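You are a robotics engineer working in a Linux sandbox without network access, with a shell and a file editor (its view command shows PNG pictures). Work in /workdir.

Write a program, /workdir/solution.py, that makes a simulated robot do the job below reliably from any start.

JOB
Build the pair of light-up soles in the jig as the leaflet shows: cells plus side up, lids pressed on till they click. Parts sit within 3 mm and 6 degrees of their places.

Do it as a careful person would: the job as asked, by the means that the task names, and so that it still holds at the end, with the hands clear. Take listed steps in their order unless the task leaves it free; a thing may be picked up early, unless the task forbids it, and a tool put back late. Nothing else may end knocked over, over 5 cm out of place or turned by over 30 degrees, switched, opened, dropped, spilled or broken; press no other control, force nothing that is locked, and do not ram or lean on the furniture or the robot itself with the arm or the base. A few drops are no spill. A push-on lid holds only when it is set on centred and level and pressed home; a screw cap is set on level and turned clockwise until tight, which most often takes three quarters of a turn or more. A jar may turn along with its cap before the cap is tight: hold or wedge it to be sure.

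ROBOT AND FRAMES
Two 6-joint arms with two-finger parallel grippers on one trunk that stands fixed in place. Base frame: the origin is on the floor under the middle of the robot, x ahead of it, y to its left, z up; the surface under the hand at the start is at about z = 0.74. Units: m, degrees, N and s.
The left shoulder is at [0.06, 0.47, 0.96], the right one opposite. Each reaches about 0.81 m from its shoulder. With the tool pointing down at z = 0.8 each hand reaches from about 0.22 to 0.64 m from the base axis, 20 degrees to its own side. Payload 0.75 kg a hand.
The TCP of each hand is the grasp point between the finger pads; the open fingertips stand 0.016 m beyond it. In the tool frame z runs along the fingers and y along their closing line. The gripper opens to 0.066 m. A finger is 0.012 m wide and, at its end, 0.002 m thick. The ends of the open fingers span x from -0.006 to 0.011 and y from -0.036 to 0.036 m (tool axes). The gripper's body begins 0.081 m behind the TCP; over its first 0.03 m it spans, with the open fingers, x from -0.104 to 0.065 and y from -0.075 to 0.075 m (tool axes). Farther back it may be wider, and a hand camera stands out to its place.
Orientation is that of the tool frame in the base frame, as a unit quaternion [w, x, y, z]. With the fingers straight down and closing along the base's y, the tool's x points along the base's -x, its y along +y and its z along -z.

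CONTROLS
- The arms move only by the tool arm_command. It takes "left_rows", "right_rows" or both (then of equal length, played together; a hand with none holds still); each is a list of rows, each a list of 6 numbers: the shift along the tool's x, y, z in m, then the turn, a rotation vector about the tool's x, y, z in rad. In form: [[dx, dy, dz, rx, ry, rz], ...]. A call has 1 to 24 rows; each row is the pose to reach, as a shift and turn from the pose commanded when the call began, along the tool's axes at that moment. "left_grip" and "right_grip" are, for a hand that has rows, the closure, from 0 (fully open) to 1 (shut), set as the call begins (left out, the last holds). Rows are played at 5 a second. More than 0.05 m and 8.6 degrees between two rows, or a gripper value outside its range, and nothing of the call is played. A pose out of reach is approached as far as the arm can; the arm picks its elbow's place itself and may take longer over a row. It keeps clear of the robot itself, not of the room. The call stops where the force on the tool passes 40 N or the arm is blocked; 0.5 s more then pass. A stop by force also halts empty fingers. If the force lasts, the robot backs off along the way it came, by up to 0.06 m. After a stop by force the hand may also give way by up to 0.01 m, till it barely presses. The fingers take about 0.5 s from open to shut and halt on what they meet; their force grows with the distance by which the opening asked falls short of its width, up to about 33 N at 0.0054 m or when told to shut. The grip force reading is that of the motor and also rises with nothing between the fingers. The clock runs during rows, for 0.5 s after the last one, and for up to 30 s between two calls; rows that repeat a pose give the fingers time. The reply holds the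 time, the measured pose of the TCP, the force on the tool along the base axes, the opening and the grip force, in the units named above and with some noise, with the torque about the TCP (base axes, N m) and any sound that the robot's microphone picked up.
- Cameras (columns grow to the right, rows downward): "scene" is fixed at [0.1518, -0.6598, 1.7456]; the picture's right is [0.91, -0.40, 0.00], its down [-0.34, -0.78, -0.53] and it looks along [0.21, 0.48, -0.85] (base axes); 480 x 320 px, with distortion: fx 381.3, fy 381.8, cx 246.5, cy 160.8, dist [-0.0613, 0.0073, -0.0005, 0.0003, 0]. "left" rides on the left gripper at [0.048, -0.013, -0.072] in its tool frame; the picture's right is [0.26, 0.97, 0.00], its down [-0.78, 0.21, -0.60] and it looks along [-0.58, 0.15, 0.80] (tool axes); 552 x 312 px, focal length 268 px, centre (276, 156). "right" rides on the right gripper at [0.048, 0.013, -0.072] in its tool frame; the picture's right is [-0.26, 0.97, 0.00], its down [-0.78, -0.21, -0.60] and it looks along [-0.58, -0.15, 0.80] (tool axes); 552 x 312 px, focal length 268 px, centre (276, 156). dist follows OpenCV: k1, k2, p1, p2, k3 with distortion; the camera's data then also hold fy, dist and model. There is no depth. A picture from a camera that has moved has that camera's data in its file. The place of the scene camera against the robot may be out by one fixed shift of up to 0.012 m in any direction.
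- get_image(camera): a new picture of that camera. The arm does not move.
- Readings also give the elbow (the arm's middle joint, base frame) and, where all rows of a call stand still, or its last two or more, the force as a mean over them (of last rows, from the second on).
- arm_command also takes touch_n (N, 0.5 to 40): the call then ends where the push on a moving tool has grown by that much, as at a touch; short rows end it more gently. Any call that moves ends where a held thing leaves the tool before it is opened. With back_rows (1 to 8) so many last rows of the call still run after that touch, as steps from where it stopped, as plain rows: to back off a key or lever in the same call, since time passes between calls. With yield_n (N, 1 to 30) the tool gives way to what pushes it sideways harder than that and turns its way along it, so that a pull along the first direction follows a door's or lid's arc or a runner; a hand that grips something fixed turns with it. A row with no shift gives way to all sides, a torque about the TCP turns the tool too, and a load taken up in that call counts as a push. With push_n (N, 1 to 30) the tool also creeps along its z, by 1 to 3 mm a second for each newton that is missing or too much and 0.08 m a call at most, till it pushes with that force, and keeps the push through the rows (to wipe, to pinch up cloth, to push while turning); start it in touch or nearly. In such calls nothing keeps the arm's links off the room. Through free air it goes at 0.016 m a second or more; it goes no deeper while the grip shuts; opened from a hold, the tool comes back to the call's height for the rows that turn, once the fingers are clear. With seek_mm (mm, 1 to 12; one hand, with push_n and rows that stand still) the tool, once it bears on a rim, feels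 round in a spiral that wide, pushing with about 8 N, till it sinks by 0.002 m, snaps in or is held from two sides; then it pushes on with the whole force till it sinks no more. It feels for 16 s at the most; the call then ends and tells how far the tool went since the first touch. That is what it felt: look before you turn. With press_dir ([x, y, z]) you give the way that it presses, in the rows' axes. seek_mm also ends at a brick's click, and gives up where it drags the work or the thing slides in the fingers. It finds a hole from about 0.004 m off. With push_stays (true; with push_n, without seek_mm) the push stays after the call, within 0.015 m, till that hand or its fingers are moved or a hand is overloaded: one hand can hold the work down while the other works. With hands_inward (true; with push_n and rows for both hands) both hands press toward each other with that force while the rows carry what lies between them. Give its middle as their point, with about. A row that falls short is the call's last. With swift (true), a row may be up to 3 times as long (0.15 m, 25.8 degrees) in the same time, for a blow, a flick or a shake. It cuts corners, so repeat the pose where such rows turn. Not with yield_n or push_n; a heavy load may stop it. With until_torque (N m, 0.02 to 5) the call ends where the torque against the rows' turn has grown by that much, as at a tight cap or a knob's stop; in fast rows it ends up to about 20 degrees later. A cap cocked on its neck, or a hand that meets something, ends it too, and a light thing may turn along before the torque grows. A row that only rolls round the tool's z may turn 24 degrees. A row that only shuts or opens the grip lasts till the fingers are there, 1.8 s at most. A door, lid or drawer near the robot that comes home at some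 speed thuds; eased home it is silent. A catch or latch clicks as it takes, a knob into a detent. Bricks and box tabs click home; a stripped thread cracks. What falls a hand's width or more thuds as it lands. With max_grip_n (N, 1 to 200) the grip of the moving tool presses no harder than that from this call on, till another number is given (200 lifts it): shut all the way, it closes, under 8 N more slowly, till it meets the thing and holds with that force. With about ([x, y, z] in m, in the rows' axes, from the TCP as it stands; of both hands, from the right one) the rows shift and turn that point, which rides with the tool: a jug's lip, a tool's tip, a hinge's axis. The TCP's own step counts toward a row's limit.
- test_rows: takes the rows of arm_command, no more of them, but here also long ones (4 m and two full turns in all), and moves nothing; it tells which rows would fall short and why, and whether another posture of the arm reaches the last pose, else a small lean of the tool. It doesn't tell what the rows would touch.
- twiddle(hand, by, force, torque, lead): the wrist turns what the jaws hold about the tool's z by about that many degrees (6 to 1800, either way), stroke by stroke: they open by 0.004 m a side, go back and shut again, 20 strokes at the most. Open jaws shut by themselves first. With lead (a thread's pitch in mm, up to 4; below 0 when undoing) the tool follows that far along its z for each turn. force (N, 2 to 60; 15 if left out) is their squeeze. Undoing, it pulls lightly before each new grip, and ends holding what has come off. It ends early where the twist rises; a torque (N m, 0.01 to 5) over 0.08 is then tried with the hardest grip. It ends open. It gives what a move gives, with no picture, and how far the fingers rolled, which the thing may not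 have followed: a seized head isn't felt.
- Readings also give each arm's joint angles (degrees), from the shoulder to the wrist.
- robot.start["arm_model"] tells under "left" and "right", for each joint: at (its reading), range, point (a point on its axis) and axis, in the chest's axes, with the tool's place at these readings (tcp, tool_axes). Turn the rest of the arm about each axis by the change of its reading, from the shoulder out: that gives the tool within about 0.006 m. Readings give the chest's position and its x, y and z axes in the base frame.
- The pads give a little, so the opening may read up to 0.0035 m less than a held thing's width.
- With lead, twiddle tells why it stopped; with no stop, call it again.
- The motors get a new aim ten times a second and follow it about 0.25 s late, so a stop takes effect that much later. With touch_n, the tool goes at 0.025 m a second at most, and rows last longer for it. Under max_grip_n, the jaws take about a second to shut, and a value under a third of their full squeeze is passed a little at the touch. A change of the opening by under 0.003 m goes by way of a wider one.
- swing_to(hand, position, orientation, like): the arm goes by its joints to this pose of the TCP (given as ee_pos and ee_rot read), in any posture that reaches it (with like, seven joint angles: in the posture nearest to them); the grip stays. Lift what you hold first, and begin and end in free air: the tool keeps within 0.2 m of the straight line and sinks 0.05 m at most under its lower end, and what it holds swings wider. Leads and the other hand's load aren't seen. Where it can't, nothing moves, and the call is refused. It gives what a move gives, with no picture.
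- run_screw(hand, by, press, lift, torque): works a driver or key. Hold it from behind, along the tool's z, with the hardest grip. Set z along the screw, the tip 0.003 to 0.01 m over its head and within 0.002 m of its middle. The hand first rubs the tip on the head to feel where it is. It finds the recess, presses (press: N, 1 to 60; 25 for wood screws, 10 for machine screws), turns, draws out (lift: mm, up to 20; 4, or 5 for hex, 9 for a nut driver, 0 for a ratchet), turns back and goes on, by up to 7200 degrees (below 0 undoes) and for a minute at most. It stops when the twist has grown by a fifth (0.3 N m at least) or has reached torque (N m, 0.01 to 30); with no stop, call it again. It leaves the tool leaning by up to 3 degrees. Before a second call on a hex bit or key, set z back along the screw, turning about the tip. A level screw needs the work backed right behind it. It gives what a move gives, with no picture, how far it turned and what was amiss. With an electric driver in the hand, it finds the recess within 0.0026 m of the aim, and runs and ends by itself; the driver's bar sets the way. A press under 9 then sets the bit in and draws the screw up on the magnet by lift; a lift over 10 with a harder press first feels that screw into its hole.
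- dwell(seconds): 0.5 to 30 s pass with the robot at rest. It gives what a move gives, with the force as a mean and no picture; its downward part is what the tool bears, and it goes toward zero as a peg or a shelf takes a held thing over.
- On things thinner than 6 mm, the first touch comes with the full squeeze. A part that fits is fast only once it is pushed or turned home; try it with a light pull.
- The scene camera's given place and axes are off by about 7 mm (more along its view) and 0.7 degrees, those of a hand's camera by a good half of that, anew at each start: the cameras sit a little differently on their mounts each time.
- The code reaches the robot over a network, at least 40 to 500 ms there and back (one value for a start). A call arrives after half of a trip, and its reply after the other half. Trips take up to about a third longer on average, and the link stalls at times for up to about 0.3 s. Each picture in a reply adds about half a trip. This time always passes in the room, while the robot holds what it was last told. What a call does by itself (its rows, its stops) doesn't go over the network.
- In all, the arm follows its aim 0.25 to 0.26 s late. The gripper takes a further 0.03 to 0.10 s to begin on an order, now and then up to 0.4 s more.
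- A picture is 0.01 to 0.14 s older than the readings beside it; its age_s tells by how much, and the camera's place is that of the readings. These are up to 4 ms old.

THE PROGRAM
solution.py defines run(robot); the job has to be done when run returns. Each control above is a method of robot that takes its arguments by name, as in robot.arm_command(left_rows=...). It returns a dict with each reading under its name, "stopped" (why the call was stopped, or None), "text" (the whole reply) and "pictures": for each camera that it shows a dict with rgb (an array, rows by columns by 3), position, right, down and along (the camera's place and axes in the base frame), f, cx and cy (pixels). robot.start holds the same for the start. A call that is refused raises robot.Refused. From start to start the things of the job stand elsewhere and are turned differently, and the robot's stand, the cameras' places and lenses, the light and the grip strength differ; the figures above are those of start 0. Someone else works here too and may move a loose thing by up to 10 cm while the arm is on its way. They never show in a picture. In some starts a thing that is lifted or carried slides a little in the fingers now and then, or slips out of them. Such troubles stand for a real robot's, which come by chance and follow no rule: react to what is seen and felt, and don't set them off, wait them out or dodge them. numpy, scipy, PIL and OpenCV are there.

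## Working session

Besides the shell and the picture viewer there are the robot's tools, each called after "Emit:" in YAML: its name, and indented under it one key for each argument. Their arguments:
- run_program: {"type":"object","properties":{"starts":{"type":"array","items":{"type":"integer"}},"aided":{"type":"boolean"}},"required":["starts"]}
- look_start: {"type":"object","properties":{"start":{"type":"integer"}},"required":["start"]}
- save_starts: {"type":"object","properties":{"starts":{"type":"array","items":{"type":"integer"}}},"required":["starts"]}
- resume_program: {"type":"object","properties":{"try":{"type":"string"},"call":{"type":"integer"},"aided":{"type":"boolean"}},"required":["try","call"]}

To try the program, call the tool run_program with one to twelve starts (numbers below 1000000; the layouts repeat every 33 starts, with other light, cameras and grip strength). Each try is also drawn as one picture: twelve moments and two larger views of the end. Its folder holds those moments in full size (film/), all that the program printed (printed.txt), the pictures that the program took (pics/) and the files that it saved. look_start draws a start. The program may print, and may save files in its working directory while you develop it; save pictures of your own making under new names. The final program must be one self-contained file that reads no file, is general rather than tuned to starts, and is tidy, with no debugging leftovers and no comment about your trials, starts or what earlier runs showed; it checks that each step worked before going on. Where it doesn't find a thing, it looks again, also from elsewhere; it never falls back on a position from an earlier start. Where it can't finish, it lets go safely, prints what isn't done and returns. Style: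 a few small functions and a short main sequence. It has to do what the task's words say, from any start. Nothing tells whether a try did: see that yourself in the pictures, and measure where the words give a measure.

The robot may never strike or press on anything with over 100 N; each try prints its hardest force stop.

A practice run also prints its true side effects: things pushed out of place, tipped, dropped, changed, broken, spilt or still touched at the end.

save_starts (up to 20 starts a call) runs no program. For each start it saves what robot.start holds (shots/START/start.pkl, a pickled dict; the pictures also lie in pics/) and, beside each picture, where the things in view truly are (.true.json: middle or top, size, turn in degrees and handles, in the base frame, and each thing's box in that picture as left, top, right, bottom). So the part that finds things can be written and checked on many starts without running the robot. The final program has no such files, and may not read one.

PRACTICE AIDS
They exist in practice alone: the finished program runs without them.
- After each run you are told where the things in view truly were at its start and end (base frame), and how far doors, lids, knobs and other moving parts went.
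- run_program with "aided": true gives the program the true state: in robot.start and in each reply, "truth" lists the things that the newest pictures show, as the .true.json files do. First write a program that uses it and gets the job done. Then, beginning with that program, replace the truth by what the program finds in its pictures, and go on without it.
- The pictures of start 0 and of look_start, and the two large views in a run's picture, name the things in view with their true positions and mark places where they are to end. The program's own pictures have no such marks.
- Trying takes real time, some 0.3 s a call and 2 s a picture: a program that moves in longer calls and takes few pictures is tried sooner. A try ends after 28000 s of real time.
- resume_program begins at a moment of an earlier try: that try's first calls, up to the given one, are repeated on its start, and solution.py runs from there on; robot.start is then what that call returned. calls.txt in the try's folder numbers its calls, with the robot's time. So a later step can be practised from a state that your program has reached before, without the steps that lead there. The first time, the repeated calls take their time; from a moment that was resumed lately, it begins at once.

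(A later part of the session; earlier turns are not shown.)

```bash
cd /workdir; cat dev/src/d_plan.py dev/src/e_arm.py
```

```text
# ---------------------------------------------------------------- room to move, grasps and routes

CELL = 2.5
GRID = np.stack(np.meshgrid(np.arange(0, 1000, CELL), np.arange(-850, 850, CELL), indexing="ij"), -1)
STAND_FRONT, STAND_TOP = 185, 835
DOWN = spin(Y, np.pi)
BODY = np.array([(x, y, z) for x in (-104, -50, 0, 65) for y in (-75, 0, 75) for z in (-81, -125)] +
                [(x, y, z) for x in (30, 66) for y in (-35, 35) for z in (-62,)] +
                [(x, y, z) for x in (-50, 50) for y in (-50, 50) for z in (-200,)], float)
FINGER_SKIN = np.array([(8, 0, 16), (-2, 0, 16), (8, 3, 15), (-2, 3, 15), (11, 8, 3), (-7, 8, 3), (14, 15, -12),
                        (-12, 15, -12), (24, 27, -36), (-20, 27, -36), (24, 4, -36), (-20, 4, -36)], float)
# How far below a part's top the fingertips go.
DEPTHS = {"outsole": 7.5, "midsole": 6.5, "toe cushion": 5, "ball cushion": 5, "shank": 3.5, "heel light": 6,
          "cell": 4.2, "lid": 3.8}
# By how many degrees a part is tipped to go in, and the directions of the corners that may go first.
LEADS = {"outsole": (6, [270, 85]), "midsole": (6, [270, 85]), "ball cushion": (10, [60, 140, 240, 320]),
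         "toe cushion": (10, [90, 220, 340]), "heel light": (8, [45, 135, 225, 315]), "lid": (12, range(0, 360, 15))}
Grasp = namedtuple("Grasp", "T width opening cost")
Leg = namedtuple("Leg", "side grasp target last")


def chords(kind, side):
    """Lines along which the fingers can close on a part: (cost, middle, span), with points as complex numbers."""
    shape = SHAPES[side][kind]
    edge = np.isin(shape.group, (0, 2) if "sole" in kind else (0,))
    points, outward = shape.points[edge, :2] @ [1, 1j], shape.normals[edge, :2] @ [1, 1j]
    i, j = np.triu_indices(len(points), 1)
    span, middle = points[i] - points[j], (points[i] + points[j]) / 2
    slant = np.maximum(abs(np.angle(outward[i] / span)), abs(np.angle(-outward[j] / span)))
    wall = abs(span) < 13
    outer = (shape.group[edge][i] == 0) & (shape.group[edge][j] == 0)
    cost = (slant / rad(14)) ** 2 + (abs(middle) / 0.8 / shape.radius) ** 2 + 0.8 * wall + (abs(span) - 61).clip(0) / 3
    cost += 2 * (kind == "heel light") * (abs(span) > 40) + 4 * (slant > rad(7)) * ("sole" not in kind)
    square = (slant < rad(13 if "sole" in kind else 20)) & (wall | outer) & (abs(span) < OPEN - 3)
    found = []
    for k in sorted(np.flatnonzero(square), key=cost.__getitem__):
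        if all(abs(middle[k] - m) > 22 or abs(np.sin(np.angle(span[k] / s))) > 0.24 for _, m, s in found):
            found.append((cost[k], middle[k], span[k]))
    return found


def hands_at(point, angles):
    """Poses with the fingertips at a point, closing along these angles and leaning about that line, and the leans' costs."""
    angle, flip, lean = (a.ravel() for a in np.meshgrid(angles, (0, 180), np.arange(-42, 43, 6)))
    turns = spin(Z, angle + rad(flip - 90)) @ spin(Y, rad(lean)) @ DOWN
    a, b = np.moveaxis(carry(turns, FINGER_EDGE[1:3] * [1, 0, 1]), 1, 0)
    touch = a + np.clip(0.5 + (lean[:, None] - 6) / 50, 0.15, 0.85) * (b - a)
    touch[:, 2] = np.minimum(a[:, 2], b[:, 2])
    return pose(point - touch) @ turns, ((lean - 6) / 22) ** 2


@cache
def grasps(kind, side):
    """All the ways to hold a part, in its frame, as one Grasp of arrays."""
    found = []
    for cost, middle, span in chords(kind, side):
        width = abs(span)
        shallow = kind == "midsole" and width < 13
        z = SHAPES[side][kind].height - (4.6 if shallow else DEPTHS[kind])
        found += [(T, width, min(OPEN, width + 14), cost + 1.5 * shallow + lean * (1 + 2 * shallow))
                  for T, lean in zip(*hands_at(np.array([middle.real, middle.imag, z]), [np.angle(span)]))]
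    return Grasp(*map(np.array, zip(*found)))


def leads(thing):
    return [np.array([np.cos(a) * thing.side, np.sin(a), 0]) for a in rad(LEADS[thing.kind][1])]


def tipped(thing, way):
    """A part's pose against home, with the corner that lies this way in its place and the rest tipped up."""
    rim = at_height(thing.shape.rim * (0.8 if thing.kind == "lid" else 1), 0)
    corner = rim[np.argmax(rim @ way)]
    return pose(corner) @ spin(np.cross(Z, way), rad(LEADS[thing.kind][0])) @ pose(-corner)


def skin(width):
    half = FINGER_SKIN + np.multiply.outer(width, Y / 2)[..., None, :]
    return np.concatenate([half, half * [1, -1, 1]], -2)


def lookup(grid, points):
    at = np.clip(np.round((points[..., :2] - GRID[0, 0]) / CELL), 0, np.array(grid.shape) - 1).astype(int)
    return grid[at[..., 0], at[..., 1]]


def area(T, *curves):
    mask = np.zeros(GRID.shape[:2], np.uint8)
    for curve in curves:
        at = (carry(T, curve)[:, :2] - GRID[0, 0]) / CELL
        cv2.fillPoly(mask, [np.int32(at[:, ::-1].round())], 1)
    return mask > 0


def footprint(thing, margin=0.0):
    return area(thing.T, *(at_height(grown(thing.shape.rim, margin), z) for z in (0, thing.shape.height)))


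def disc(radius):
    return cv2.getStructuringElement(cv2.MORPH_ELLIPSE, (2 * int(radius / CELL) + 1,) * 2)


class Room:
    """Heights of what the hand must stay above, and where the mat is free."""

    def __init__(self, world):
        self.world = world
        self.mat = np.zeros(GRID.shape[:2], bool)
        self.fixed = np.where(GRID[..., 0] > 610, 1010.0, TABLE + 40)

    def note(self, view):
        points = carry(inv(view.camera), at_height(GRID.reshape(-1, 2), TABLE))
        self.mat |= (view.shows(view.pixels(points), ~view.mat) & (points[:, 2] > 50)).reshape(self.mat.shape)

    def settle(self, jig):
        """Whatever is neither mat nor a part, beside or behind the jig, counts as tall."""
        for thing in self.world.things:
            self.mat |= footprint(thing, 20)
        self.mat = cv2.morphologyEx(np.uint8(self.mat), cv2.MORPH_CLOSE, disc(25)) > 0
        beyond = GRID[..., 0] - jig.T[0, 3]
        depth = cv2.distanceTransform(np.uint8(~self.mat & (beyond > 130)), cv2.DIST_L2, 3) * CELL
        self.fixed = TABLE + np.where(depth > 0, np.minimum(70 + 1.8 * depth, 275), 0)

    def heights(self, skip=None):
        """Two maps: a close one for the fingers and a wide one for the rest of the hand."""
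        close = np.where(GRID[..., 0] < STAND_FRONT, STAND_TOP, self.fixed).astype(np.float32)
        for thing in self.world.things:
            if thing is not skip:
                close = np.where(footprint(thing, 1), np.maximum(close, np.float32(thing.top[2])), close)
        for rest in self.world.all("cell rest"):
            post = area(rest.T, at_height(circle(10), 0))
            close[post] = close[post].clip(TABLE + REST_HEIGHT)
        return close, cv2.dilate(close, disc(8))

    def free_spots(self, thing, room=14):
        """Poses in which a part can be put down with room around it: on the mat, or resting level on the work."""
        ground = np.where(self.mat & (self.fixed <= TABLE) & (GRID[..., 0] > STAND_FRONT), TABLE, 2000).astype(np.float32)
        for t in sorted(self.world.things, key=lambda t: t.top[2]):
            if t.kind == "jig" or t.seat and "sole" in t.kind:
                ground[footprint(t)] = t.top[2]
                ground[area(t.T, *(at_height(grown(hole, -1.5), 0) for hole in t.shape.holes))] -= 5
            elif t is not thing:
                ground[footprint(t)] = 2000
        x, y, yaw = np.mgrid[220:700:20, -440:441:25, 0:360:360 if thing.kind in ("cell", "lid") else 20].reshape(3, -1)
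        spots = pose(np.c_[x, y, 0 * x], np.outer(rad(yaw), Z))
        inner = at_height(np.r_[thing.shape.rim[::4], thing.shape.rim[::6] / 2], 0)
        z = lookup(cv2.dilate(ground, disc(room)), carry(spots, inner)).max(1)
        spots, z = spots[z < 2000], z[z < 2000]
        borne = lookup(ground, carry(spots, at_height(thing.shape.rim, 0))) > z[:, None] - 1
        reach = thing.shape.rim @ circle(8)[::2].T
        firm = np.all([(borne & (r > 0.3 * r.max())).any(1) for r in reach.T], axis=0)
        return raised(spots, z)[firm if "sole" in thing.kind else borne.all(1)]


def clearance(heights, T, points):
    points = carry(T, points)
    return (points[..., 2] - lookup(heights, points)).min(-1)


def strain(world, side, heights, T, width, sink=1.5):
    """How awkward hand poses are, with the way down to them; infinite where they can't be taken.

    The fingers may lie up to `sink` too low, for a part that drops the last of its way.
    """
    margin = np.minimum(joint_margin(world.joints(side, T)), joint_margin(world.joints(side, raised(T, 45))))
    cost, reached = np.full(margin.shape, np.inf), margin > 0
    low = -clearance(heights[0], T[reached], skin(np.broadcast_to(width, margin.shape)[reached]))
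    free = (clearance(heights[1], T[reached], BODY) > 6) & (low < sink)
    cramped = 0.8 * np.exp(-margin[reached] / rad(8)) + 4 * np.exp(-margin[reached] / rad(1.5))
    cost[reached] = np.where(free, cramped + low.clip(0) / 8, np.inf)
    return cost


def route(room, thing, goal):
    """The first leg of the cheapest way to get a part to its goal: straight there, or with a stop on the mat.

    A part that lies askew always stops on the mat, and grasps that have failed cost more.
    """
    world, heights, options = room.world, room.heights(thing), grasps(thing.kind, thing.side)
    goals, count = thing.alike(goal), len(options.cost)
    doubts = np.zeros(2 * count)
    for tried in thing.tried:
        like = np.exp(-norm(options.T[:, :3, :3] - tried.grasp.T[:3, :3], axis=(1, 2)) / 0.5)
        doubts += 2 * np.r_[like * (tried.side > 0), like * (tried.side < 0)]

    def costs_at(poses, widths, sink):
        return doubts + np.hstack([options.cost + strain(world, side, heights, poses[:, None] @ options.T, widths, sink)
                                   for side in (1, -1)])

    def leg(k, spot=None):
        target = goals[ends[:, k].argmin()] if spot is None else spot
        return Leg(1 if k < count else -1, Grasp(*(field[k % count] for field in options)), target, spot is None)

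    def at_spots(costs, spots, breadth):
        best = np.array([k for half in (0, count) for k in half + np.argsort(costs[half:half + count])[:breadth]])
        table = np.full((len(best), len(spots)), np.inf)
        for row, cost, (side, grasp, _, _) in zip(table, costs[best], map(leg, best)):
            near = (norm(spots[:, :3, 3] - shoulder(side), axis=1) < 830) & (cost < np.inf)
            row[near] = cost + 0.5 * strain(world, side, heights, spots[near] @ grasp.T, grasp.opening)
        return table.min(0), best[table.argmin(0)]

    sink = DEPTHS[thing.kind] + 8 * (thing.kind in ("cell", "heel light"))
    starts = costs_at(thing.T[None], options.opening, 1.5 + thing.askew * DEPTHS[thing.kind] / 3)[0]
    ends = costs_at(goals, options.width + 4, sink)
    if "cushion" in thing.kind:
        tips = goal @ np.array([tipped(thing, way) for way in leads(thing)])
        ends = np.minimum(ends, 3 + costs_at(tips, options.width + 4, sink).min(0))
    direct = 0.3 * starts + ends.min(0) + 1000 * thing.askew
    cheapest, first_leg = direct.min(), leg(direct.argmin())
    route.legs = [first_leg]  #DEV
    for enough, space, breadth in ((2.5, 14, 12), (7, 8, 70)):
        spots = room.free_spots(thing, space) if cheapest > enough else []
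        if len(spots):
            (first, givers), (second, takers) = (at_spots(c, spots, breadth) for c in (0.4 * starts, 1.3 * ends.min(0)))
            costs = 2.6 - space / 10 + first + second + 0.5 * (spots[:, 2, 3] > TABLE + 1)
            costs += norm(spots[:, :2, 3] - goal[:2, 3], axis=1) / 2000
            costs += 3 * (norm(spots[:, :2, 3] - thing.T[:2, 3], axis=1) < 10)
            if costs.min() < cheapest:
                cheapest, first_leg = costs.min(), leg(givers[costs.argmin()], spots[costs.argmin()])
                route.legs = [first_leg, leg(takers[costs.argmin()])]  #DEV
    route.why = cheapest, starts.min(), ends.min()  #DEV
    if cheapest == np.inf:
        raise Trouble(f"the {thing.kind} is out of reach")
    return first_leg


def somersault(room, cell):
    """The leg that takes a cell with the hand leaning one way and stands it on its edge with the hand leaning the other."""
    heights, spots, found = room.heights(cell), room.free_spots(cell, 40), []
    spots = spots[spots[:, 2, 3] < TABLE + 1][::5] @ spin(Z, yaw_of(cell.T))
    for grasp in (Grasp(*fields) for fields in zip(*grasps("cell", 1)) if abs(fields[0][2, 0]) > 0.55):
        upright = raised(spots @ spin(grasp.T[:3, 1], -rad(84) * np.sign(grasp.T[2, 0])), cell.shape.radius - 1.5)
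        for side in (1, -1):
            cost = grasp.cost + strain(room.world, side, heights, (cell.T @ grasp.T)[None], grasp.opening)[0]
            if cost < np.inf:
                costs = cost + strain(room.world, side, heights, upright @ grasp.T, grasp.opening)
                found.append((costs.min(), Leg(side, grasp, upright[costs.argmin()], False)))
    cost, leg = min(found, key=lambda f: f[0], default=(np.inf, None))
    if cost == np.inf:
        raise Trouble("the cell can't be turned plus side up")
    return leg


# ---------------------------------------------------------------- moving an arm

# A joint comes to rest this far past its command under the arm's weight, and this far short of it by friction.
SAG, SAG_PER_MM = rad([0, 0.5, -0.15, -0.1, 0.1, 0.1]), rad([0, 0.2, -0.1, 0, 0.05, 0]) / 150
FRICTION = rad([0.05, 0.9, 0.45, 0.45, 0.5, 0.25])
CRUISE = TABLE + 70
SLIP = np.r_[0.3, 0.2, 0.3, rad([0.8, 1.5, 0.5])]
log = note = print; mischief = flipper = lambda *a: False  #DEV


def between(q0, q1, step):
    """Even steps of the joints, none of which takes the hand farther than a row may."""
    T = forward(1, np.linspace(q0, q1, 13))
    moves = np.array([twist(inv(a) @ b) for a, b in zip(T, T[1:])])
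    count = 12 * max(norm(moves[:, :3], axis=1).max() / step, norm(moves[:, 3:], axis=1).max() / 0.13)
    return list(np.linspace(q0, q1, int(count) + 2)[1:])


class Arm:
    def __init__(self, robot, room, side):
        self.robot, self.room, self.world, self.side = robot, room, room.world, side
        self.name = "left" if side > 0 else "right"
        self.mount, self.load, self.hold, self.grasped = given_mount(side), None, None, None
        self.read(robot.start)
        self.aim, self.bias = self.q, np.zeros(6)
        self.home = pose((320, 470 * side, 930)) @ DOWN

    def read(self, reply):
        self.q = inverse(self.side, tool_pose(reply, self.name))
        self.width = 1000 * reply[self.name + "_gripper_width"]

    @property
    def T(self):
        return self.world.hand(self.side, self.q)

    def hear(self, reply):
        heard = [line for line in reply["text"].splitlines() if line.startswith("heard")]
        self.world.clicks += sum(("snap" in line or "click" in line) - ("pop" in line) for line in heard)
        return reply

    def lead(self, start, goal):
        """What to add to the joints' command so that they come to rest at the goal."""
        reach = norm((forward(self.side, goal)[:3, 3] - shoulder(self.side))[:2])
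        return FRICTION * np.tanh((goal - start) / rad(0.3)) - SAG - SAG_PER_MM * max(reach - 450, -100) + self.bias

    def play(self, stops, width=None, **options):
        """Sends the joints through these stops, the fingers going to `width` first. Returns the last reply."""
        stops = list(np.clip(stops, *ENDS))
        path = [q for a, b in zip([self.aim] + stops, stops) for q in between(a, b, 32 if self.load else 46)]
        if width is not None:
            options[self.name + "_grip"] = float(1 - np.clip(width / OPEN, 0, 1))
        while path:
            rows = np.array([twist(T) for T in inv(forward(self.side, self.aim)) @ forward(self.side, np.array(path[:24]))])
            count = np.argmax(np.r_[norm(rows[:, 3:], axis=1), 9] > 1.6)
            options[self.name + "_rows"] = (rows[:count] * np.r_[[0.001] * 3, 1, 1, 1]).tolist()
            reply = self.hear(self.robot.arm_command(**options))
            self.read(reply)
            self.aim, path = path[count - 1], path[count:]
            if reply["stopped"] or "short" in reply["text"]:
                self.aim = self.q
                if self.load and "left the tool" in reply["text"]:
                    raise Lost
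                break
        return reply

    def grip(self, width, force=200):
        self.play([self.aim] * 3, width, max_grip_n=force)

    def empty(self):
        self.read(self.hear(self.robot.dwell(seconds=0.5)))
        return self.width < 1.2

    def joints(self, T):
        """The joints for a pose near the present one."""
        return self.q + (self.world.joints(self.side, T) - self.q + np.pi) % (2 * np.pi) - np.pi

    def glide(self, T, free=True):
        """Goes down to a pose at a steady pace. In free air it learns the joints' lag."""
        goal, length = self.joints(T), norm(T[:3, 3] - self.T[:3, 3])
        stops = np.linspace(self.q, goal, int(length / 5) + 2)[1:] + self.lead(self.q, goal)
        change = goal - self.q  #DEV
        self.play(list(stops) + [stops[-1]] * 2)
        note('glide', self.side, free, goal, change, self.aim, self.q, self.load and self.load.kind)  #DEV
        if free and norm(T[:3, 3] - self.T[:3, 3]) < 12:
            self.bias = np.clip(self.bias + (0.5 if length > 20 else 0.2) * (goal - self.q), -rad(1.2), rad(1.2))

    def trace(self, poses, rows):
        """Goes through poses in so many rows each."""
        stops = [self.q] + [self.joints(T) for T in poses]
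        return self.play([q + self.lead(a, b) for a, b, n in zip(stops, stops[1:], rows)
                          for q in np.linspace(a, b, n + 1)[1:]])

    def rise(self, height):
        """Goes straight up, the first bit slowly."""
        goals = self.joints(raised(self.T, np.minimum([2, 6, 14, 30, height, height], height)))
        self.play(list(goals + self.lead(self.q, goals[-1])))

    def lowest(self):
        """Points of the fingers and their load, in the hand's frame."""
        return np.vstack([skin(self.width)] + ([carry(self.hold, self.load.shape.hull)] if self.load else []))

    def travel(self, T, width=None):
        """Goes to a pose in free air, over everything that is known."""
        heights, points = self.room.heights(self.load)[1], self.lowest()
        climb = CRUISE - 10 - carry(self.T, points)[:, 2].min()
        if climb > 8:
            self.rise(climb + 10)
        ends = np.array([self.T, T])
        above = [list(self.world.joints(self.side, raised(ends, height))) for height in (40, 90)]
        inward = [self.world.joints(self.side, pose((x - 1) * (ends[:, :3, 3] - shoulder(self.side)) * [1, 1, 0] + 60 * Z) @ ends)
                  for x in (0.85, 0.6)]
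        goal, home = self.world.joints(self.side, np.array([T, self.home]))

        def room_along(stops):
            path = np.array([q for a, b in zip([self.q] + stops, stops) for q in between(a, b, 25)])
            hands = self.world.hand(self.side, path)
            room = np.minimum(clearance(heights, hands, points), clearance(heights, hands, BODY))
            return min(room[:-1].min(initial=22), 22) - 100 * (joint_margin(path).min() < -0.02)

        ways = [[]] + above + [list(way) for way in inward] + [[above[0][0], home, above[0][1]]]
        stops = max((way + [goal] for way in ways), key=room_along)
        stops[-1] = goal + self.lead(([self.q] + stops)[-2], goal)
        self.play(stops + stops[-1:], width)
        if norm(self.T[:3, 3] - T[:3, 3]) > 40:
            raise Trouble(f"the {self.name} arm can't get where it must")

    def picture(self):
        """A picture taken with the hand at rest, and the joints then."""
        for _ in range(4):
            before, picture = self.T, self.hear(self.robot.get_image(camera=self.name))["pictures"][self.name]
            self.q = inverse(self.side, picture_pose(picture) @ inv(given_mount(self.side)))
            if norm((self.T - before)[:3, 3]) > 0.7: log('moving', norm((self.T - before)[:3, 3]))  #DEV
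            if norm((self.T - before)[:3, 3]) < 1.5:
                break
        return picture, self.q

    def view(self, picture, q):
        view = View(picture, self.mount, self.width)
        self.world.begin(view, self, q)
        return view

    def look(self):
        view = self.view(*self.picture())
        if self.load and not self.follow(view):
            raise Lost
        return view

    def follow(self, view):
        """Finds how the load sits in the fingers now. A slip is believed only if it fits clearly better."""
        about, fits = adjoint(inv(self.grasped) @ pose(13 * Z)), []
        for scale, doubt, reaches in ((1, 0, (4, 2.5, 2)), (5, 0.12, (7, 4, 2.5, 2)), (12, 0.18, (16, 11, 7, 4, 2.5, 2))):
            spread = about @ np.diag((scale * SLIP) ** 2) @ about.T
            d, _, share, _ = fit([(view, self.mount, view.fingers)], self.load.shape, self.grasped, spread, None, IN_AIR, reaches)
            fits.append((share - doubt, scale, d))
        share, scale, d = max(fits, key=lambda f: f[0])
        log('follow', scale, np.array([100 * f[0] for f in fits]), deg(inv(about) @ d))  #DEV
        note('follow', self.load.kind, self.load.side, self.mount, self.width, self.grasped, view.hand, truth_of(self.load))  #DEV
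        if share < 0.4:
            return False
        self.hold = self.grasped @ untwist(d)
        if scale > 1:
            self.grasped = self.hold
        return True

    def viewpoint(self, point, distance, slant=0.0, others=()):
        """The handiest pose that shows a point at about this slant, from another side than the other views do.

        Returns it with its cost.
        """
        heading = np.arctan2(*(point - shoulder(self.side))[1::-1])
        aside, lean, roll = rad(np.mgrid[-30:31:30, -24:49:12, 0:360:30].reshape(3, -1))
        turns = spin(Z, heading + aside) @ spin(Y, -lean) @ DOWN @ spin(Z, roll)
        aimed = self.mount[:3] @ np.r_[0, -0.15 * distance, distance, 1]
        T = pose(point - turns[:, :3, :3] @ aimed) @ turns
        sight = (point - (T @ self.mount)[:, :3, 3])[:, :2] / distance
        costs = strain(self.world, self.side, self.room.heights(), T, OPEN, -35)
        costs += (3 + 20 * slant) * (norm(sight, axis=1) - slant) ** 2
        costs += 0.25 * norm(self.world.joints(self.side, T) - self.q, axis=1)
        for view in others:
            costs += 3 * np.exp(-(norm(sight - (point - view.camera[:3, 3])[:2] / distance, axis=1) / 0.6) ** 2)
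        return T[costs.argmin()], costs.min()
```

```bash
cd /workdir; cat dev/src/f_job.py
```

```text
# ---------------------------------------------------------------- finding the parts

ORDER = ("outsole", "midsole", "ball cushion", "toe cushion", "shank", "heel light", "cell", "lid")
SOUGHT = ("jig", "cell rest", "outsole", "midsole", "ball cushion", "toe cushion", "shank", "heel light", "lid")
ASKEW = np.r_[3, 3, 3, rad([9, 9, 4])]
ON_REST = np.r_[1.5, 1.5, LYING[2:]]
FALLEN = np.r_[8, 8, 10, rad([12, 12, 12])]
SURVEY = [(310, 500), (300, 270), (290, 50), (450, 30), (470, 270), (480, 510), (650, 500), (650, 280), (620, 80)]


class Job:
    def __init__(self, robot):
        self.world = World()
        self.room = Room(self.world)
        self.arms = {side: Arm(robot, self.room, side) for side in (1, -1)}
        self.busy = None

    @property
    def jig(self):
        return max(self.world.all("jig"), key=lambda t: t.score)

    def use(self, side):
        """Gives the bench to one arm."""
        if self.busy not in (None, self.arms[side]):
            self.busy.travel(self.busy.home)
        self.busy = self.arms[side]
        return self.busy

    def scan(self, view):
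        for kind in SOUGHT:
            self.world.notice(view, kind)
        for shank in self.loose("shank", 1):
            if not shank.askew and any(t.covers(shank.T, -5) for t in self.world.all("midsole")):
                self.world.things.remove(shank)
        self.room.note(view)

    def glances(self, points, distance):
        """Pictures of one place after another, each from another side than the last."""
        views = []
        for point in np.array(points, float):
            arm = self.viewer(point)
            T, cost = arm.viewpoint(point, distance, 0, views)
            if cost < np.inf:
                arm.travel(T, OPEN)
                views = [self.look(arm)]
                yield views[0]

    def survey(self):
        for arm in sorted(self.arms.values(), key=lambda arm: -arm.side * arm.T[1, 3]):
            arm.travel(arm.home, OPEN)
        for side in (1, -1):
            arm, shots = self.use(side), []
            for x, y in SURVEY:
                T, cost = arm.viewpoint(np.array([x, y * side, TABLE]), 300)
                if cost < np.inf:
                    arm.travel(T)
                    shots.append(arm.picture())
            arm.mount = fit_mount([View(p, arm.mount, OPEN) for p, _ in shots], arm.mount, OPEN)
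            log('MOUNT', fit_mount.quality, deg(twist(inv(given_mount(side)) @ arm.mount)))  #DEV
            for shot in shots[3:] + shots[2::-1]:
                self.scan(arm.view(*shot))
        log('SURVEY', ''.join(f'{len(self.world.all(k))}' for k in SOUGHT))  #DEV
        more = self.glances([(x + 50, (y + 110) * side, TABLE) for side in (-1, 1) for x, y in SURVEY[::-1]], 260)
        while any(len(self.world.all(kind)) < 2 - (kind == "jig") for kind in SOUGHT) and (view := next(more, None)):
            self.scan(view)
        if not self.world.all("jig"):
            raise Trouble("no jig is to be found")
        for rest in self.world.all("cell rest"):
            self.world.put(Thing("cell", 1), raised(rest.T, REST_HEIGHT), ON_REST)
        log('SURVEY', ''.join(f'{len(self.world.all(k))}' for k in SOUGHT))  #DEV

    def seat_for(self, kind, side):
        """The thing that a part goes into, and the part's pose in its frame."""
        if kind == "outsole":
            return self.jig, pose((*JIG_POCKET * [side, 1], 7.9))
        if kind in POCKETS:
            base, local = "midsole", pose((*np.multiply(POCKETS[kind][0], [side, 1]), 12.2 * (kind != "heel light")))
        else:
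            base, height = {"midsole": ("outsole", 4.1), "cell": ("heel light", 9), "lid": ("heel light", 13)}[kind]
            local = pose(height * Z)
        if not self.fitted(base, side):
            raise Trouble(f"the {base} must go in first")
        return self.fitted(base, side)[0], local

    def fitted(self, kind, side):
        return [t for t in self.world.all(kind) if t.fitted and t.side == side]

    def loose(self, kind, side):
        return [t for t in self.world.all(kind) if not t.seat and (t.side == side or kind not in HANDED)]

    def viewer(self, point):
        """Gives the bench to the arm that sees a point best."""
        return self.use(min(self.arms, key=lambda s: self.arms[s].viewpoint(point, 200)[1] + (self.arms[s] is not self.busy)))

    def look(self, arm):
        """A picture, which is also tied to the jig and to what lies in it."""
        view = arm.look()
        covered = [t.seat for t in self.world.all("midsole") if t is not arm.load]
        for thing in self.world.things:
            if thing.kind == "jig" or thing.fitted and thing.shape.holes and thing not in covered:
                self.world.observe(view, thing, enough=0.12)
        return view

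    def triangulate(self, thing, starts, doubt):
        """Finds from three sides how a part lies near one of these poses, the first being the likeliest."""
        self.world.put(thing, starts[0], doubt)
        arm, views = self.viewer(thing.top), []
        for _ in range(3):
            T, cost = arm.viewpoint(thing.top, 135 + thing.shape.radius, 0.55, views)
            if cost < np.inf:
                arm.travel(T, OPEN)
                views.append(self.look(arm))
        fits = []
        for T in starts if views else []:
            looks = [(view, view.camera, self.world.hidden(view, thing, T)) for view in views]
            d, _, share, count = fit(looks, thing.shape, T, np.diag(doubt ** 2), None, IN_SEAT, np.geomspace(2.5 * doubt[2], 2, 5))
            T = T @ untwist(d)
            colour = np.median([coloured(view, thing.kind, thing.shape, T) for view in views])
            fits.append((share * (count > 0.5 * len(thing.shape.rim) and colour > 0.5) - 0.04 * bool(fits), T))
            if len(fits) == 1: log('colour', thing.kind, colour)  #DEV
        share, T = max(fits, key=lambda f: f[0], default=(0, starts[0]))
        note('inspect', thing.kind, thing.side, starts, [(v.n, v.camera, v.arm.mount, v.arm.width) for v in views], thing.seat and thing.goal, truth_of(thing))  #DEV
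        log('inspect', thing.kind, np.array([f[0] * 10 for f in fits]), deg(twist(inv(starts[0]) @ T)), 'proud', thing.seat and thing.proud(T), truth_of(thing))  #DEV
        self.world.put(thing, T, ASKEW / 2)
        return share > 0.6

    def plus_up(self, cell):
        """Looks for the plus on a cell."""
        for view in self.glances([cell.top] * 3, 140):
            if not cell.seat and not self.world.observe(view, cell):
                raise Lost
            match = max(mark_match(view, inv(view.camera) @ T, cell.shape, PLUS) for T in cell.alike(cell.T)[:9])
            log('PLUS', match, truth_of(cell))  #DEV
            if match > 0.36:
                return True
        return False

    def examine(self, thing):
        """Finds how a part lies that has turned up again, or drops it from the list. Tells whether it is there."""
        T, askew, thing.askew = thing.T, thing.askew, True
        leans = raised(T, 5) @ spin(at_height(circle(2), 0), min(0.4, 15 / thing.shape.radius))
        if not self.triangulate(thing, [T, raised(T, 8), raised(T, -8), *leans], FALLEN / 2):
            self.world.things.remove(thing)
        elif not askew and abs(carry(thing.T, at_height(thing.shape.rim, 0))[:, 2] - T[2, 3]).max() < 3.5:
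            thing.askew = False
            self.world.put(thing, level(thing.T, T[2, 3]), np.r_[2, 2, ON_REST[2:]])
        return thing in self.world.things

    def fallen(self, view, kind):
        """Enters a part that lies unknown on top of something, if there is one."""
        for _, side, T in list(self.world.sightings(view, kind, TABLE + 22, FALLEN)):
            thing = Thing(kind, side)
            thing.T, thing.askew = T, True
            unknown = all(norm((t.T - T)[:2, 3]) > 12 for t in self.world.all(kind))
            if unknown and any(t.covers(T, thing.shape.radius / 2) for t in self.world.things) and self.examine(thing):
                return

    def cells(self, view):
        """Enters the cells that a picture shows on the rests or on the mat."""
        self.world.notice(view, "cell")
        for rest in self.world.all("cell rest"):
            T, share, count = self.world.trial(view, SHAPES[1]["cell"], raised(rest.T, REST_HEIGHT), ON_REST)
            if share > 0.6 and count > 25 and all(norm((t.T - T)[:2, 3]) > 15 for t in self.world.all("cell")):
                self.world.put(Thing("cell", 1), T, ON_REST)

    def search(self, kind, side, near):
        """Looks for a part that is missing, from the place where it was last known outward."""
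        spots = sorted(([x, y * s, TABLE] for x, y in SURVEY for s in (1, -1)), key=lambda p: norm(p - near))
        known = set(self.loose(kind, side))
        for view in self.glances([near, near, self.jig.top, self.jig.top] + spots + [near] * 2, 280):
            self.scan(view)
            if kind == "cell":
                self.cells(view)
            if not any(self.examine(thing) for thing in set(self.loose(kind, side)) - known):
                self.fallen(view, kind)
            if set(self.loose(kind, side)) - known:
                return
        if not self.loose(kind, side):
            raise Trouble(f"no {kind} is to be found")

    # ------------------------------------------------------------ carrying the parts

    def refind(self, view, thing):
        """Finds a part again that the fingers may have pushed or turned."""
        for by in (2, 6):
            self.world.loosen(thing, by)
            if self.world.observe(view, thing):
                return True
        return False

    def pick(self, thing, leg):
        """Takes hold of a part and lifts it. Returns the arm."""
        arm, grasp = self.use(leg.side), leg.grasp

        def above(height):
            return raised(thing.T @ grasp.T, height)

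        def sight():
            view, planned, side = self.look(arm), thing.T, thing.side
            if "cushion" in thing.kind and not thing.askew:
                self.world.notice(view, thing.kind)
            change = twist(inv(planned) @ thing.T)
            if thing.side != side or norm(change[:3]) > 15 or norm(change[3:]) > 0.3 or not self.world.observe(view, thing):
                raise Lost

        arm.travel(above(60), grasp.opening)
        sight()
        arm.glide(above(28))
        allowance = np.zeros(3)
        for tries in range(6):
            sight()
            arm.glide(pose(allowance) @ above(0), free=False)
            miss = ((arm.T - above(0)) @ [3, 0, 16, 1])[:3]
            log('miss', miss @ arm.T[:3, :3], miss[2])  #DEV
            if abs(miss[2]) < (1 + tries / 5) * min(1.3, DEPTHS[thing.kind] / 2.5) and abs(miss @ arm.T[:3, 0]) < 2.5:
                break
            allowance -= 0.6 * np.clip(miss, -6, [6, 6, 3 - 2.5 * (miss[2] > DEPTHS[thing.kind] - 1 > 3)])
            self.world.loosen(thing, 1)
            arm.rise(26)
        arm.grip(0, 15 if thing.kind == "cell" else 200)
        view = self.look(arm)
        log('width', arm.width, grasp.width, truth_of(thing))  #DEV
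        if abs(arm.width - grasp.width) > 2 + grasp.width / 10 or not self.refind(view, thing):
            arm.grip(grasp.opening)
            thing.tried.append(leg)
            raise Lost
        arm.load, thing.askew = thing, False
        arm.hold = arm.grasped = inv(view.hand) @ thing.T
        arm.rise(55)
        arm.look()
        return arm

    def let_go(self, arm, T, doubt):
        thing, arm.load = arm.load, None
        arm.grip(arm.width + 8)
        self.world.put(thing, T, doubt)
        arm.rise(55)

    def set_down(self, arm, spot):
        arm.travel(raised(spot, 55) @ inv(arm.hold))
        for height in (22, -1):
            self.look(arm)
            arm.glide(raised(spot, height) @ inv(arm.hold), free=height > 0)
        self.let_go(arm, level(arm.T @ arm.hold, spot[2, 3]), np.r_[2, 2, LYING[2:5], 0.06])

    def unload(self, arm):
        """Lets go, low over a free spot of the mat, of a part whose place in the fingers isn't known."""
        with suppress(Lost):
            if not arm.empty():
                poses = raised(self.room.free_spots(arm.load, 20), 2) @ inv(arm.grasped)
                costs = strain(self.world, arm.side, self.room.heights(arm.load), poses, arm.width + 8)
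                T = poses[np.argmin(costs + norm((poses - arm.T)[:, :3, 3], axis=1) / 200 + poses[:, 2, 3] / 5)]
                arm.travel(raised(T, 55))
                arm.glide(T, free=False)
        arm.load = None
        arm.grip(arm.width + 12)

    def turn_over(self, cell):
        """Stands a cell on its edge, drags it past upright and lets it fall on its other face."""
        leg = somersault(self.room, cell)
        log('TURN', leg.side, np.degrees(np.arcsin(leg.grasp.T[2, 0])), leg.target[:3, 3])  #DEV
        arm = self.pick(cell, leg)
        T, ahead = leg.target @ inv(arm.hold), leg.target[:3, 2] * [1, 1, 0]
        arm.travel(raised(T, 55))
        for height in (22, 0):
            arm.glide(raised(T, height), free=height > 0)
        arm.trace([pose(6 * ahead - Z) @ T, pose(13 * ahead - 5 * Z) @ T], [5, 5])
        self.let_go(arm, level(pose(13 * ahead) @ leg.target, TABLE), LYING)
        raise Lost

    def room_to_sink(self, arm, thing):
        """The height above home at which the fingertips come to bear on the seat."""
        return max(0, thing.seat.top[2] - carry(thing.goal @ inv(arm.hold), skin(arm.width))[:, 2].min())

    def descend(self, arm, thing, local, allowance=(0, 0, 0)):
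        """Brings the held part down to a pose that is given against its home, looking on the way."""
        arm.travel(raised(thing.goal @ local, 55) @ inv(arm.hold))
        self.look(arm)
        arm.glide(raised(thing.goal @ local, 24) @ inv(arm.hold))
        self.look(arm)
        arm.glide(pose(allowance) @ thing.goal @ local @ inv(arm.hold), free=False)

    def hook_in(self, arm, thing, attempt):
        """Dips a corner of the held part into the seat and draws it against the walls.

        Then lays the part level, if the arm can. Tells whether it did.
        """
        depth, heights = thing.depth, self.room.heights(thing)

        def hand(shift, local=np.eye(4)):
            return thing.goal @ pose(shift) @ local @ inv(arm.hold)

        def cost(way):
            T = hand(depth * Z, tipped(thing, way))
            fingers = carry(T, skin(arm.width))[:, 2].min() - thing.seat.top[2]
            reach = norm(carry(T, 16 * Z[None]) - carry(thing.goal, thing.shape.radius * way[None]))
            return strain(self.world, arm.side, heights, T[None], arm.width, 20)[0] + max(0, 4 - fingers) / 2 + reach / 80

        ways = sorted(leads(thing), key=cost)
        if cost(ways[0]) == np.inf:
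            raise Lost
        way = ways[attempt % 2] if cost(ways[1]) < cost(ways[0]) + 1 else ways[0]
        self.descend(arm, thing, pose((depth - 4.5) * Z - 3 * way) @ tipped(thing, way))
        log('hook', way, deg(twist(inv(thing.goal) @ arm.T @ arm.hold)))  #DEV
        poses = [hand(3 * way + (depth - 5.5) * Z, tipped(thing, way))]
        levelled = joint_margin(arm.joints(hand(0 * Z))) > 0
        if levelled:
            poses += [hand(2 * way + (depth - 6) * Z), hand(0.5 * way + (min(depth - 4.5, self.room_to_sink(arm, thing)) - 3) * Z)]
        arm.trace(poses + [raised(poses[-1], -0.5)], [5, 8, 4, 2])
        self.stirred(thing)
        return levelled

    def insert(self, arm, thing):
        """Works the held part into its seat, or sets a thin one over it, to drop in. Tells whether that went well."""
        allowance = np.zeros(3)
        for attempt in range(4):
            levelled = thing.kind in LEADS and self.hook_in(arm, thing, attempt)
            if thing.kind not in LEADS:
                self.descend(arm, thing, pose((self.room_to_sink(arm, thing) - 1) * Z), allowance)
            if self.clicked(thing):
                return True
            self.look(arm)
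            T = arm.T @ arm.hold
            if levelled:
                sunk = np.clip((thing.depth - self.room_to_sink(arm, thing)) / 3, 0.8, 3)
                ok = thing.astray(T) < 2.2 + 0.8 * ("sole" in thing.kind) and thing.proud(T) < thing.depth - sunk
            else:
                ok = thing.astray(T) < 1.3 + 0.5 * attempt
            log('TRIAL', thing.kind, 'OK' if ok else 'no', 'proud %.1f depth %.1f lift %.1f' % (thing.proud(T), thing.depth, self.room_to_sink(arm, thing)), deg(twist(inv(thing.goal) @ T)), truth_of(thing), '' if levelled else 'unlevelled')  #DEV
            if ok:
                return True
            allowance[:2] -= 0.5 * np.clip((T - thing.goal)[:2, 3], -4, 4)
            arm.rise(thing.depth + 45)
        return False

    def carry_on(self, thing, seat, local):
        """Takes a part along the next leg of its way: to a stop on the mat, or into its seat."""
        self.room.settle(self.jig)
        if thing.kind == "cell" and not thing.askew and not (self.plus_up(thing) and not flipper(thing)):  #DEV
            self.turn_over(thing)  #DEV
        #FINAL if thing.kind == "cell" and not thing.askew and not self.plus_up(thing):
        #FINAL     self.turn_over(thing)
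        leg, origin = route(self.room, thing, seat.T @ local), thing.T
        log('LEG', thing.kind, thing.side, leg.side, leg.last, leg.grasp.width, np.degrees(np.arcsin(leg.grasp.T[2, 0])), leg.target[:3, 3], 'cost', route.why[0])  #DEV
        arm = self.pick(thing, leg)
        if not leg.last:
            return self.set_down(arm, leg.target)
        thing.seat, thing.local = seat, local @ spin(Z, yaw_of(inv(seat.T @ local) @ leg.target))
        if mischief(self, arm, thing): return  #DEV
        try:
            went_in = self.insert(arm, thing)
        except Lost:
            if not (went_in := arm.empty()):
                raise
        if went_in:
            return self.let_go(arm, thing.goal, ASKEW)
        thing.seat = None
        thing.tried.append(leg)
        self.set_down(arm, origin)

    # ------------------------------------------------------------ seeing a part home

    def stirred(self, thing):
        for t in thing.stack()[1:-1]:
            self.world.loosen(t, 0.5)

    def clicked(self, thing):
        return thing.kind == "lid" and self.world.clicks > sum(t.fitted for t in self.world.all("lid"))

    def inspect(self, thing):
        """Finds how a part lies at its seat: home, on top, twisted, with one side on the rim, or as it last did."""
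        rim, starts = at_height(thing.shape.rim, 0), [pose(), pose(thing.depth * Z), inv(thing.goal) @ thing.T]
        starts += [pose(thing.depth * Z, turn / thing.shape.radius * Z) for turn in (-6, 6)]
        for way in at_height(circle(4) / 2, 0):
            low, length = rim[np.argmin(rim @ way)], np.ptp(rim @ way)
            for lift in (0, thing.depth / 3)[:1 + (thing.depth > 12)]:
                lean = spin(np.cross(way, Z), min(thing.depth / length, 0.45))
                starts.append(pose(low + 2 * way + lift * Z) @ lean @ pose(-low))
        if not self.triangulate(thing, thing.goal @ np.array(starts), ASKEW * 0.6):
            raise Lost

    def fingertips(self, point, angles):
        """The handiest arm and pose for touching a point with the shut fingers."""
        poses, leans = hands_at(point, angles)
        heights = self.room.heights()
        costs = {side: leans + strain(self.world, side, heights, poses, 0, 30) + 0.4 * (arm is not self.busy)
                 for side, arm in self.arms.items()}
        side = min(costs, key=lambda s: costs[s].min())
        if costs[side].min() == np.inf:
            raise Trouble("a place is out of reach")
        return self.use(side), poses[costs[side].argmin()]

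    def touch(self, arm, thing, T):
        """Brings the shut fingers down to a pose that is given against a thing's seat."""
        local = inv(thing.goal) @ T
        arm.travel(raised(T, 55), 0)
        for height in (24, 0):
            self.look(arm)
            arm.glide(raised(thing.goal @ local, height), free=height > 0)
        return thing.goal @ local

    def nudge(self, thing, extra):
        """Pushes the side of a part that rides on the rim of its seat inward."""
        outline = carry(inv(thing.goal) @ thing.T, at_height(thing.shape.rim, 0))
        outward = normals(thing.shape.rim)
        over = np.sum((outline[:, :2] - thing.shape.rim) * outward, 1)
        i = np.argmax(gaussian_filter1d(over + 0.5 * outline[:, 2], 2, mode="wrap"))
        way = thing.goal[:3, :2] @ outward[i]
        edge = carry(thing.T, at_height(thing.shape.rim[i:i + 1], thing.shape.height))[0]
        floor = max(t.top[2] for t in thing.stack()[1:])
        arm, T = self.fingertips(np.r_[edge[:2], floor + np.clip((edge[2] - floor) / 4, 0.5, 3)], np.arctan2(way[1], way[0]) + rad([-30, 0, 30]))
        body = carry(T, np.linspace(skin(0), np.roll(skin(0), -4, 0), 8)[:, np.r_[0:4, 12:16]].reshape(-1, 3))
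        front = np.max((edge - body[body[:, 2] < edge[2] + 1]) @ way, initial=2)
        T = self.touch(arm, thing, pose((front + 3.5) * way) @ T)
        end = pose(-(6 + extra + np.clip(over[i], 1, 5)) * way) @ T
        arm.trace([end, pose(-0.5 * way) @ end, raised(pose(4 * way) @ end, 4)], [8, 2, 3])
        log('NUDGE', thing.kind, way, over[i], front, extra)  #DEV
        arm.rise(45)
        self.stirred(thing)

    def press(self, lid):
        """Presses the middle of a lid ever harder, till it clicks."""
        arm, T = self.fingertips(lid.top, rad(np.arange(0, 180, 20)))
        T = self.touch(arm, lid, T)
        start = arm.aim - arm.joints(T)
        for depth in range(5, 40, 5):
            reply = arm.play(list(start + arm.joints(raised(T, np.array([2, 0, 0]) - depth))))
            log('press', depth, werr(arm.T, T), reply[arm.name + '_wrist_force'])  #DEV
            if self.clicked(lid) or reply["stopped"] or reply[arm.name + "_wrist_force"][2] > 27 or norm((arm.T - T)[:2, 3]) > 6:
                break
        arm.trace([raised(T, 1), raised(T, 45)], [4, 3])
        self.stirred(lid)

    def settle(self, thing):
        """Checks a part that was let go at its seat and helps it home. Tells whether it is."""
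        extra, before = 0, np.inf
        for attempt in range(6):
            if not self.clicked(thing):
                self.inspect(thing)
            astray, proud = thing.astray(thing.T), thing.proud(thing.T)
            extra, before = extra + 3 * (proud > before - 1), proud
            if thing.kind == "lid" and not self.clicked(thing) and astray < 2 and attempt % 2 == 0:
                self.press(thing)
            elif self.clicked(thing) or thing.kind != "lid" and abs(proud) < min(thing.depth / 2, 3) and astray < 2.5:
                self.world.put(thing, level(thing.T, thing.goal[2, 3]), np.r_[0.6, 0.6, LYING[2:5], 0.6 / thing.shape.radius])
                thing.fitted = True
                return True
            elif astray > 7 or attempt == 5 or extra > 9:
                break
            else:
                self.nudge(thing, extra)
        thing.seat, thing.askew = None, True
        return False

    def install(self, kind, side):
        """Brings one part home, whatever becomes of it on the way."""
        seat, local = self.seat_for(kind, side)
        thing, tried = None, []
        if kind == "lid" and not self.fitted("cell", side):
            raise Trouble("the cell must go in first")
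        for _ in range(14):
            if thing is None:
                if not self.loose(kind, side):
                    self.search(kind, side, self.jig.top)
                thing = max(self.loose(kind, side), key=lambda t: (t.askew, t.T[1, 3] * side))
                thing.side, thing.tried = side, tried
            try:
                self.carry_on(thing, seat, local)
                if thing.seat and self.settle(thing):
                    break
            except Lost:
                log('LOST', kind, truth_of(thing))  #DEV
                near = thing.T
                if self.busy.load:
                    self.unload(self.busy)
                    near = self.busy.T
                self.world.things.remove(thing)
                thing = None
                self.search(kind, side, np.r_[near[:2, 3], TABLE])
        else:
            raise Trouble(f"the {kind} won't go in")
        if kind == "cell" and not self.plus_up(thing):
            raise Trouble("the cell shows no plus")

    def clear(self):
        """Puts down what a hand still holds and takes the hands away from the work."""
        for arm in sorted(self.arms.values(), key=lambda arm: arm is not self.busy):
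            with suppress(Trouble, arm.robot.Refused):
                if arm.load:
                    self.unload(arm)
                arm.travel(arm.home, OPEN)


def run(robot):
    job = Job(robot)
    try:
        job.survey()
    except (Trouble, robot.Refused) as trouble:
        print(f"Nothing is done: {trouble}.")
        return job.clear()
    for kind in ORDER:
        for side, name in ((1, "left"), (-1, "right")):
            try:
                job.install(kind, side)
            except (Trouble, robot.Refused) as trouble:
                print(f"Not done: the {name} {kind}, as {trouble}.")
                job.clear()
    job.clear()
```

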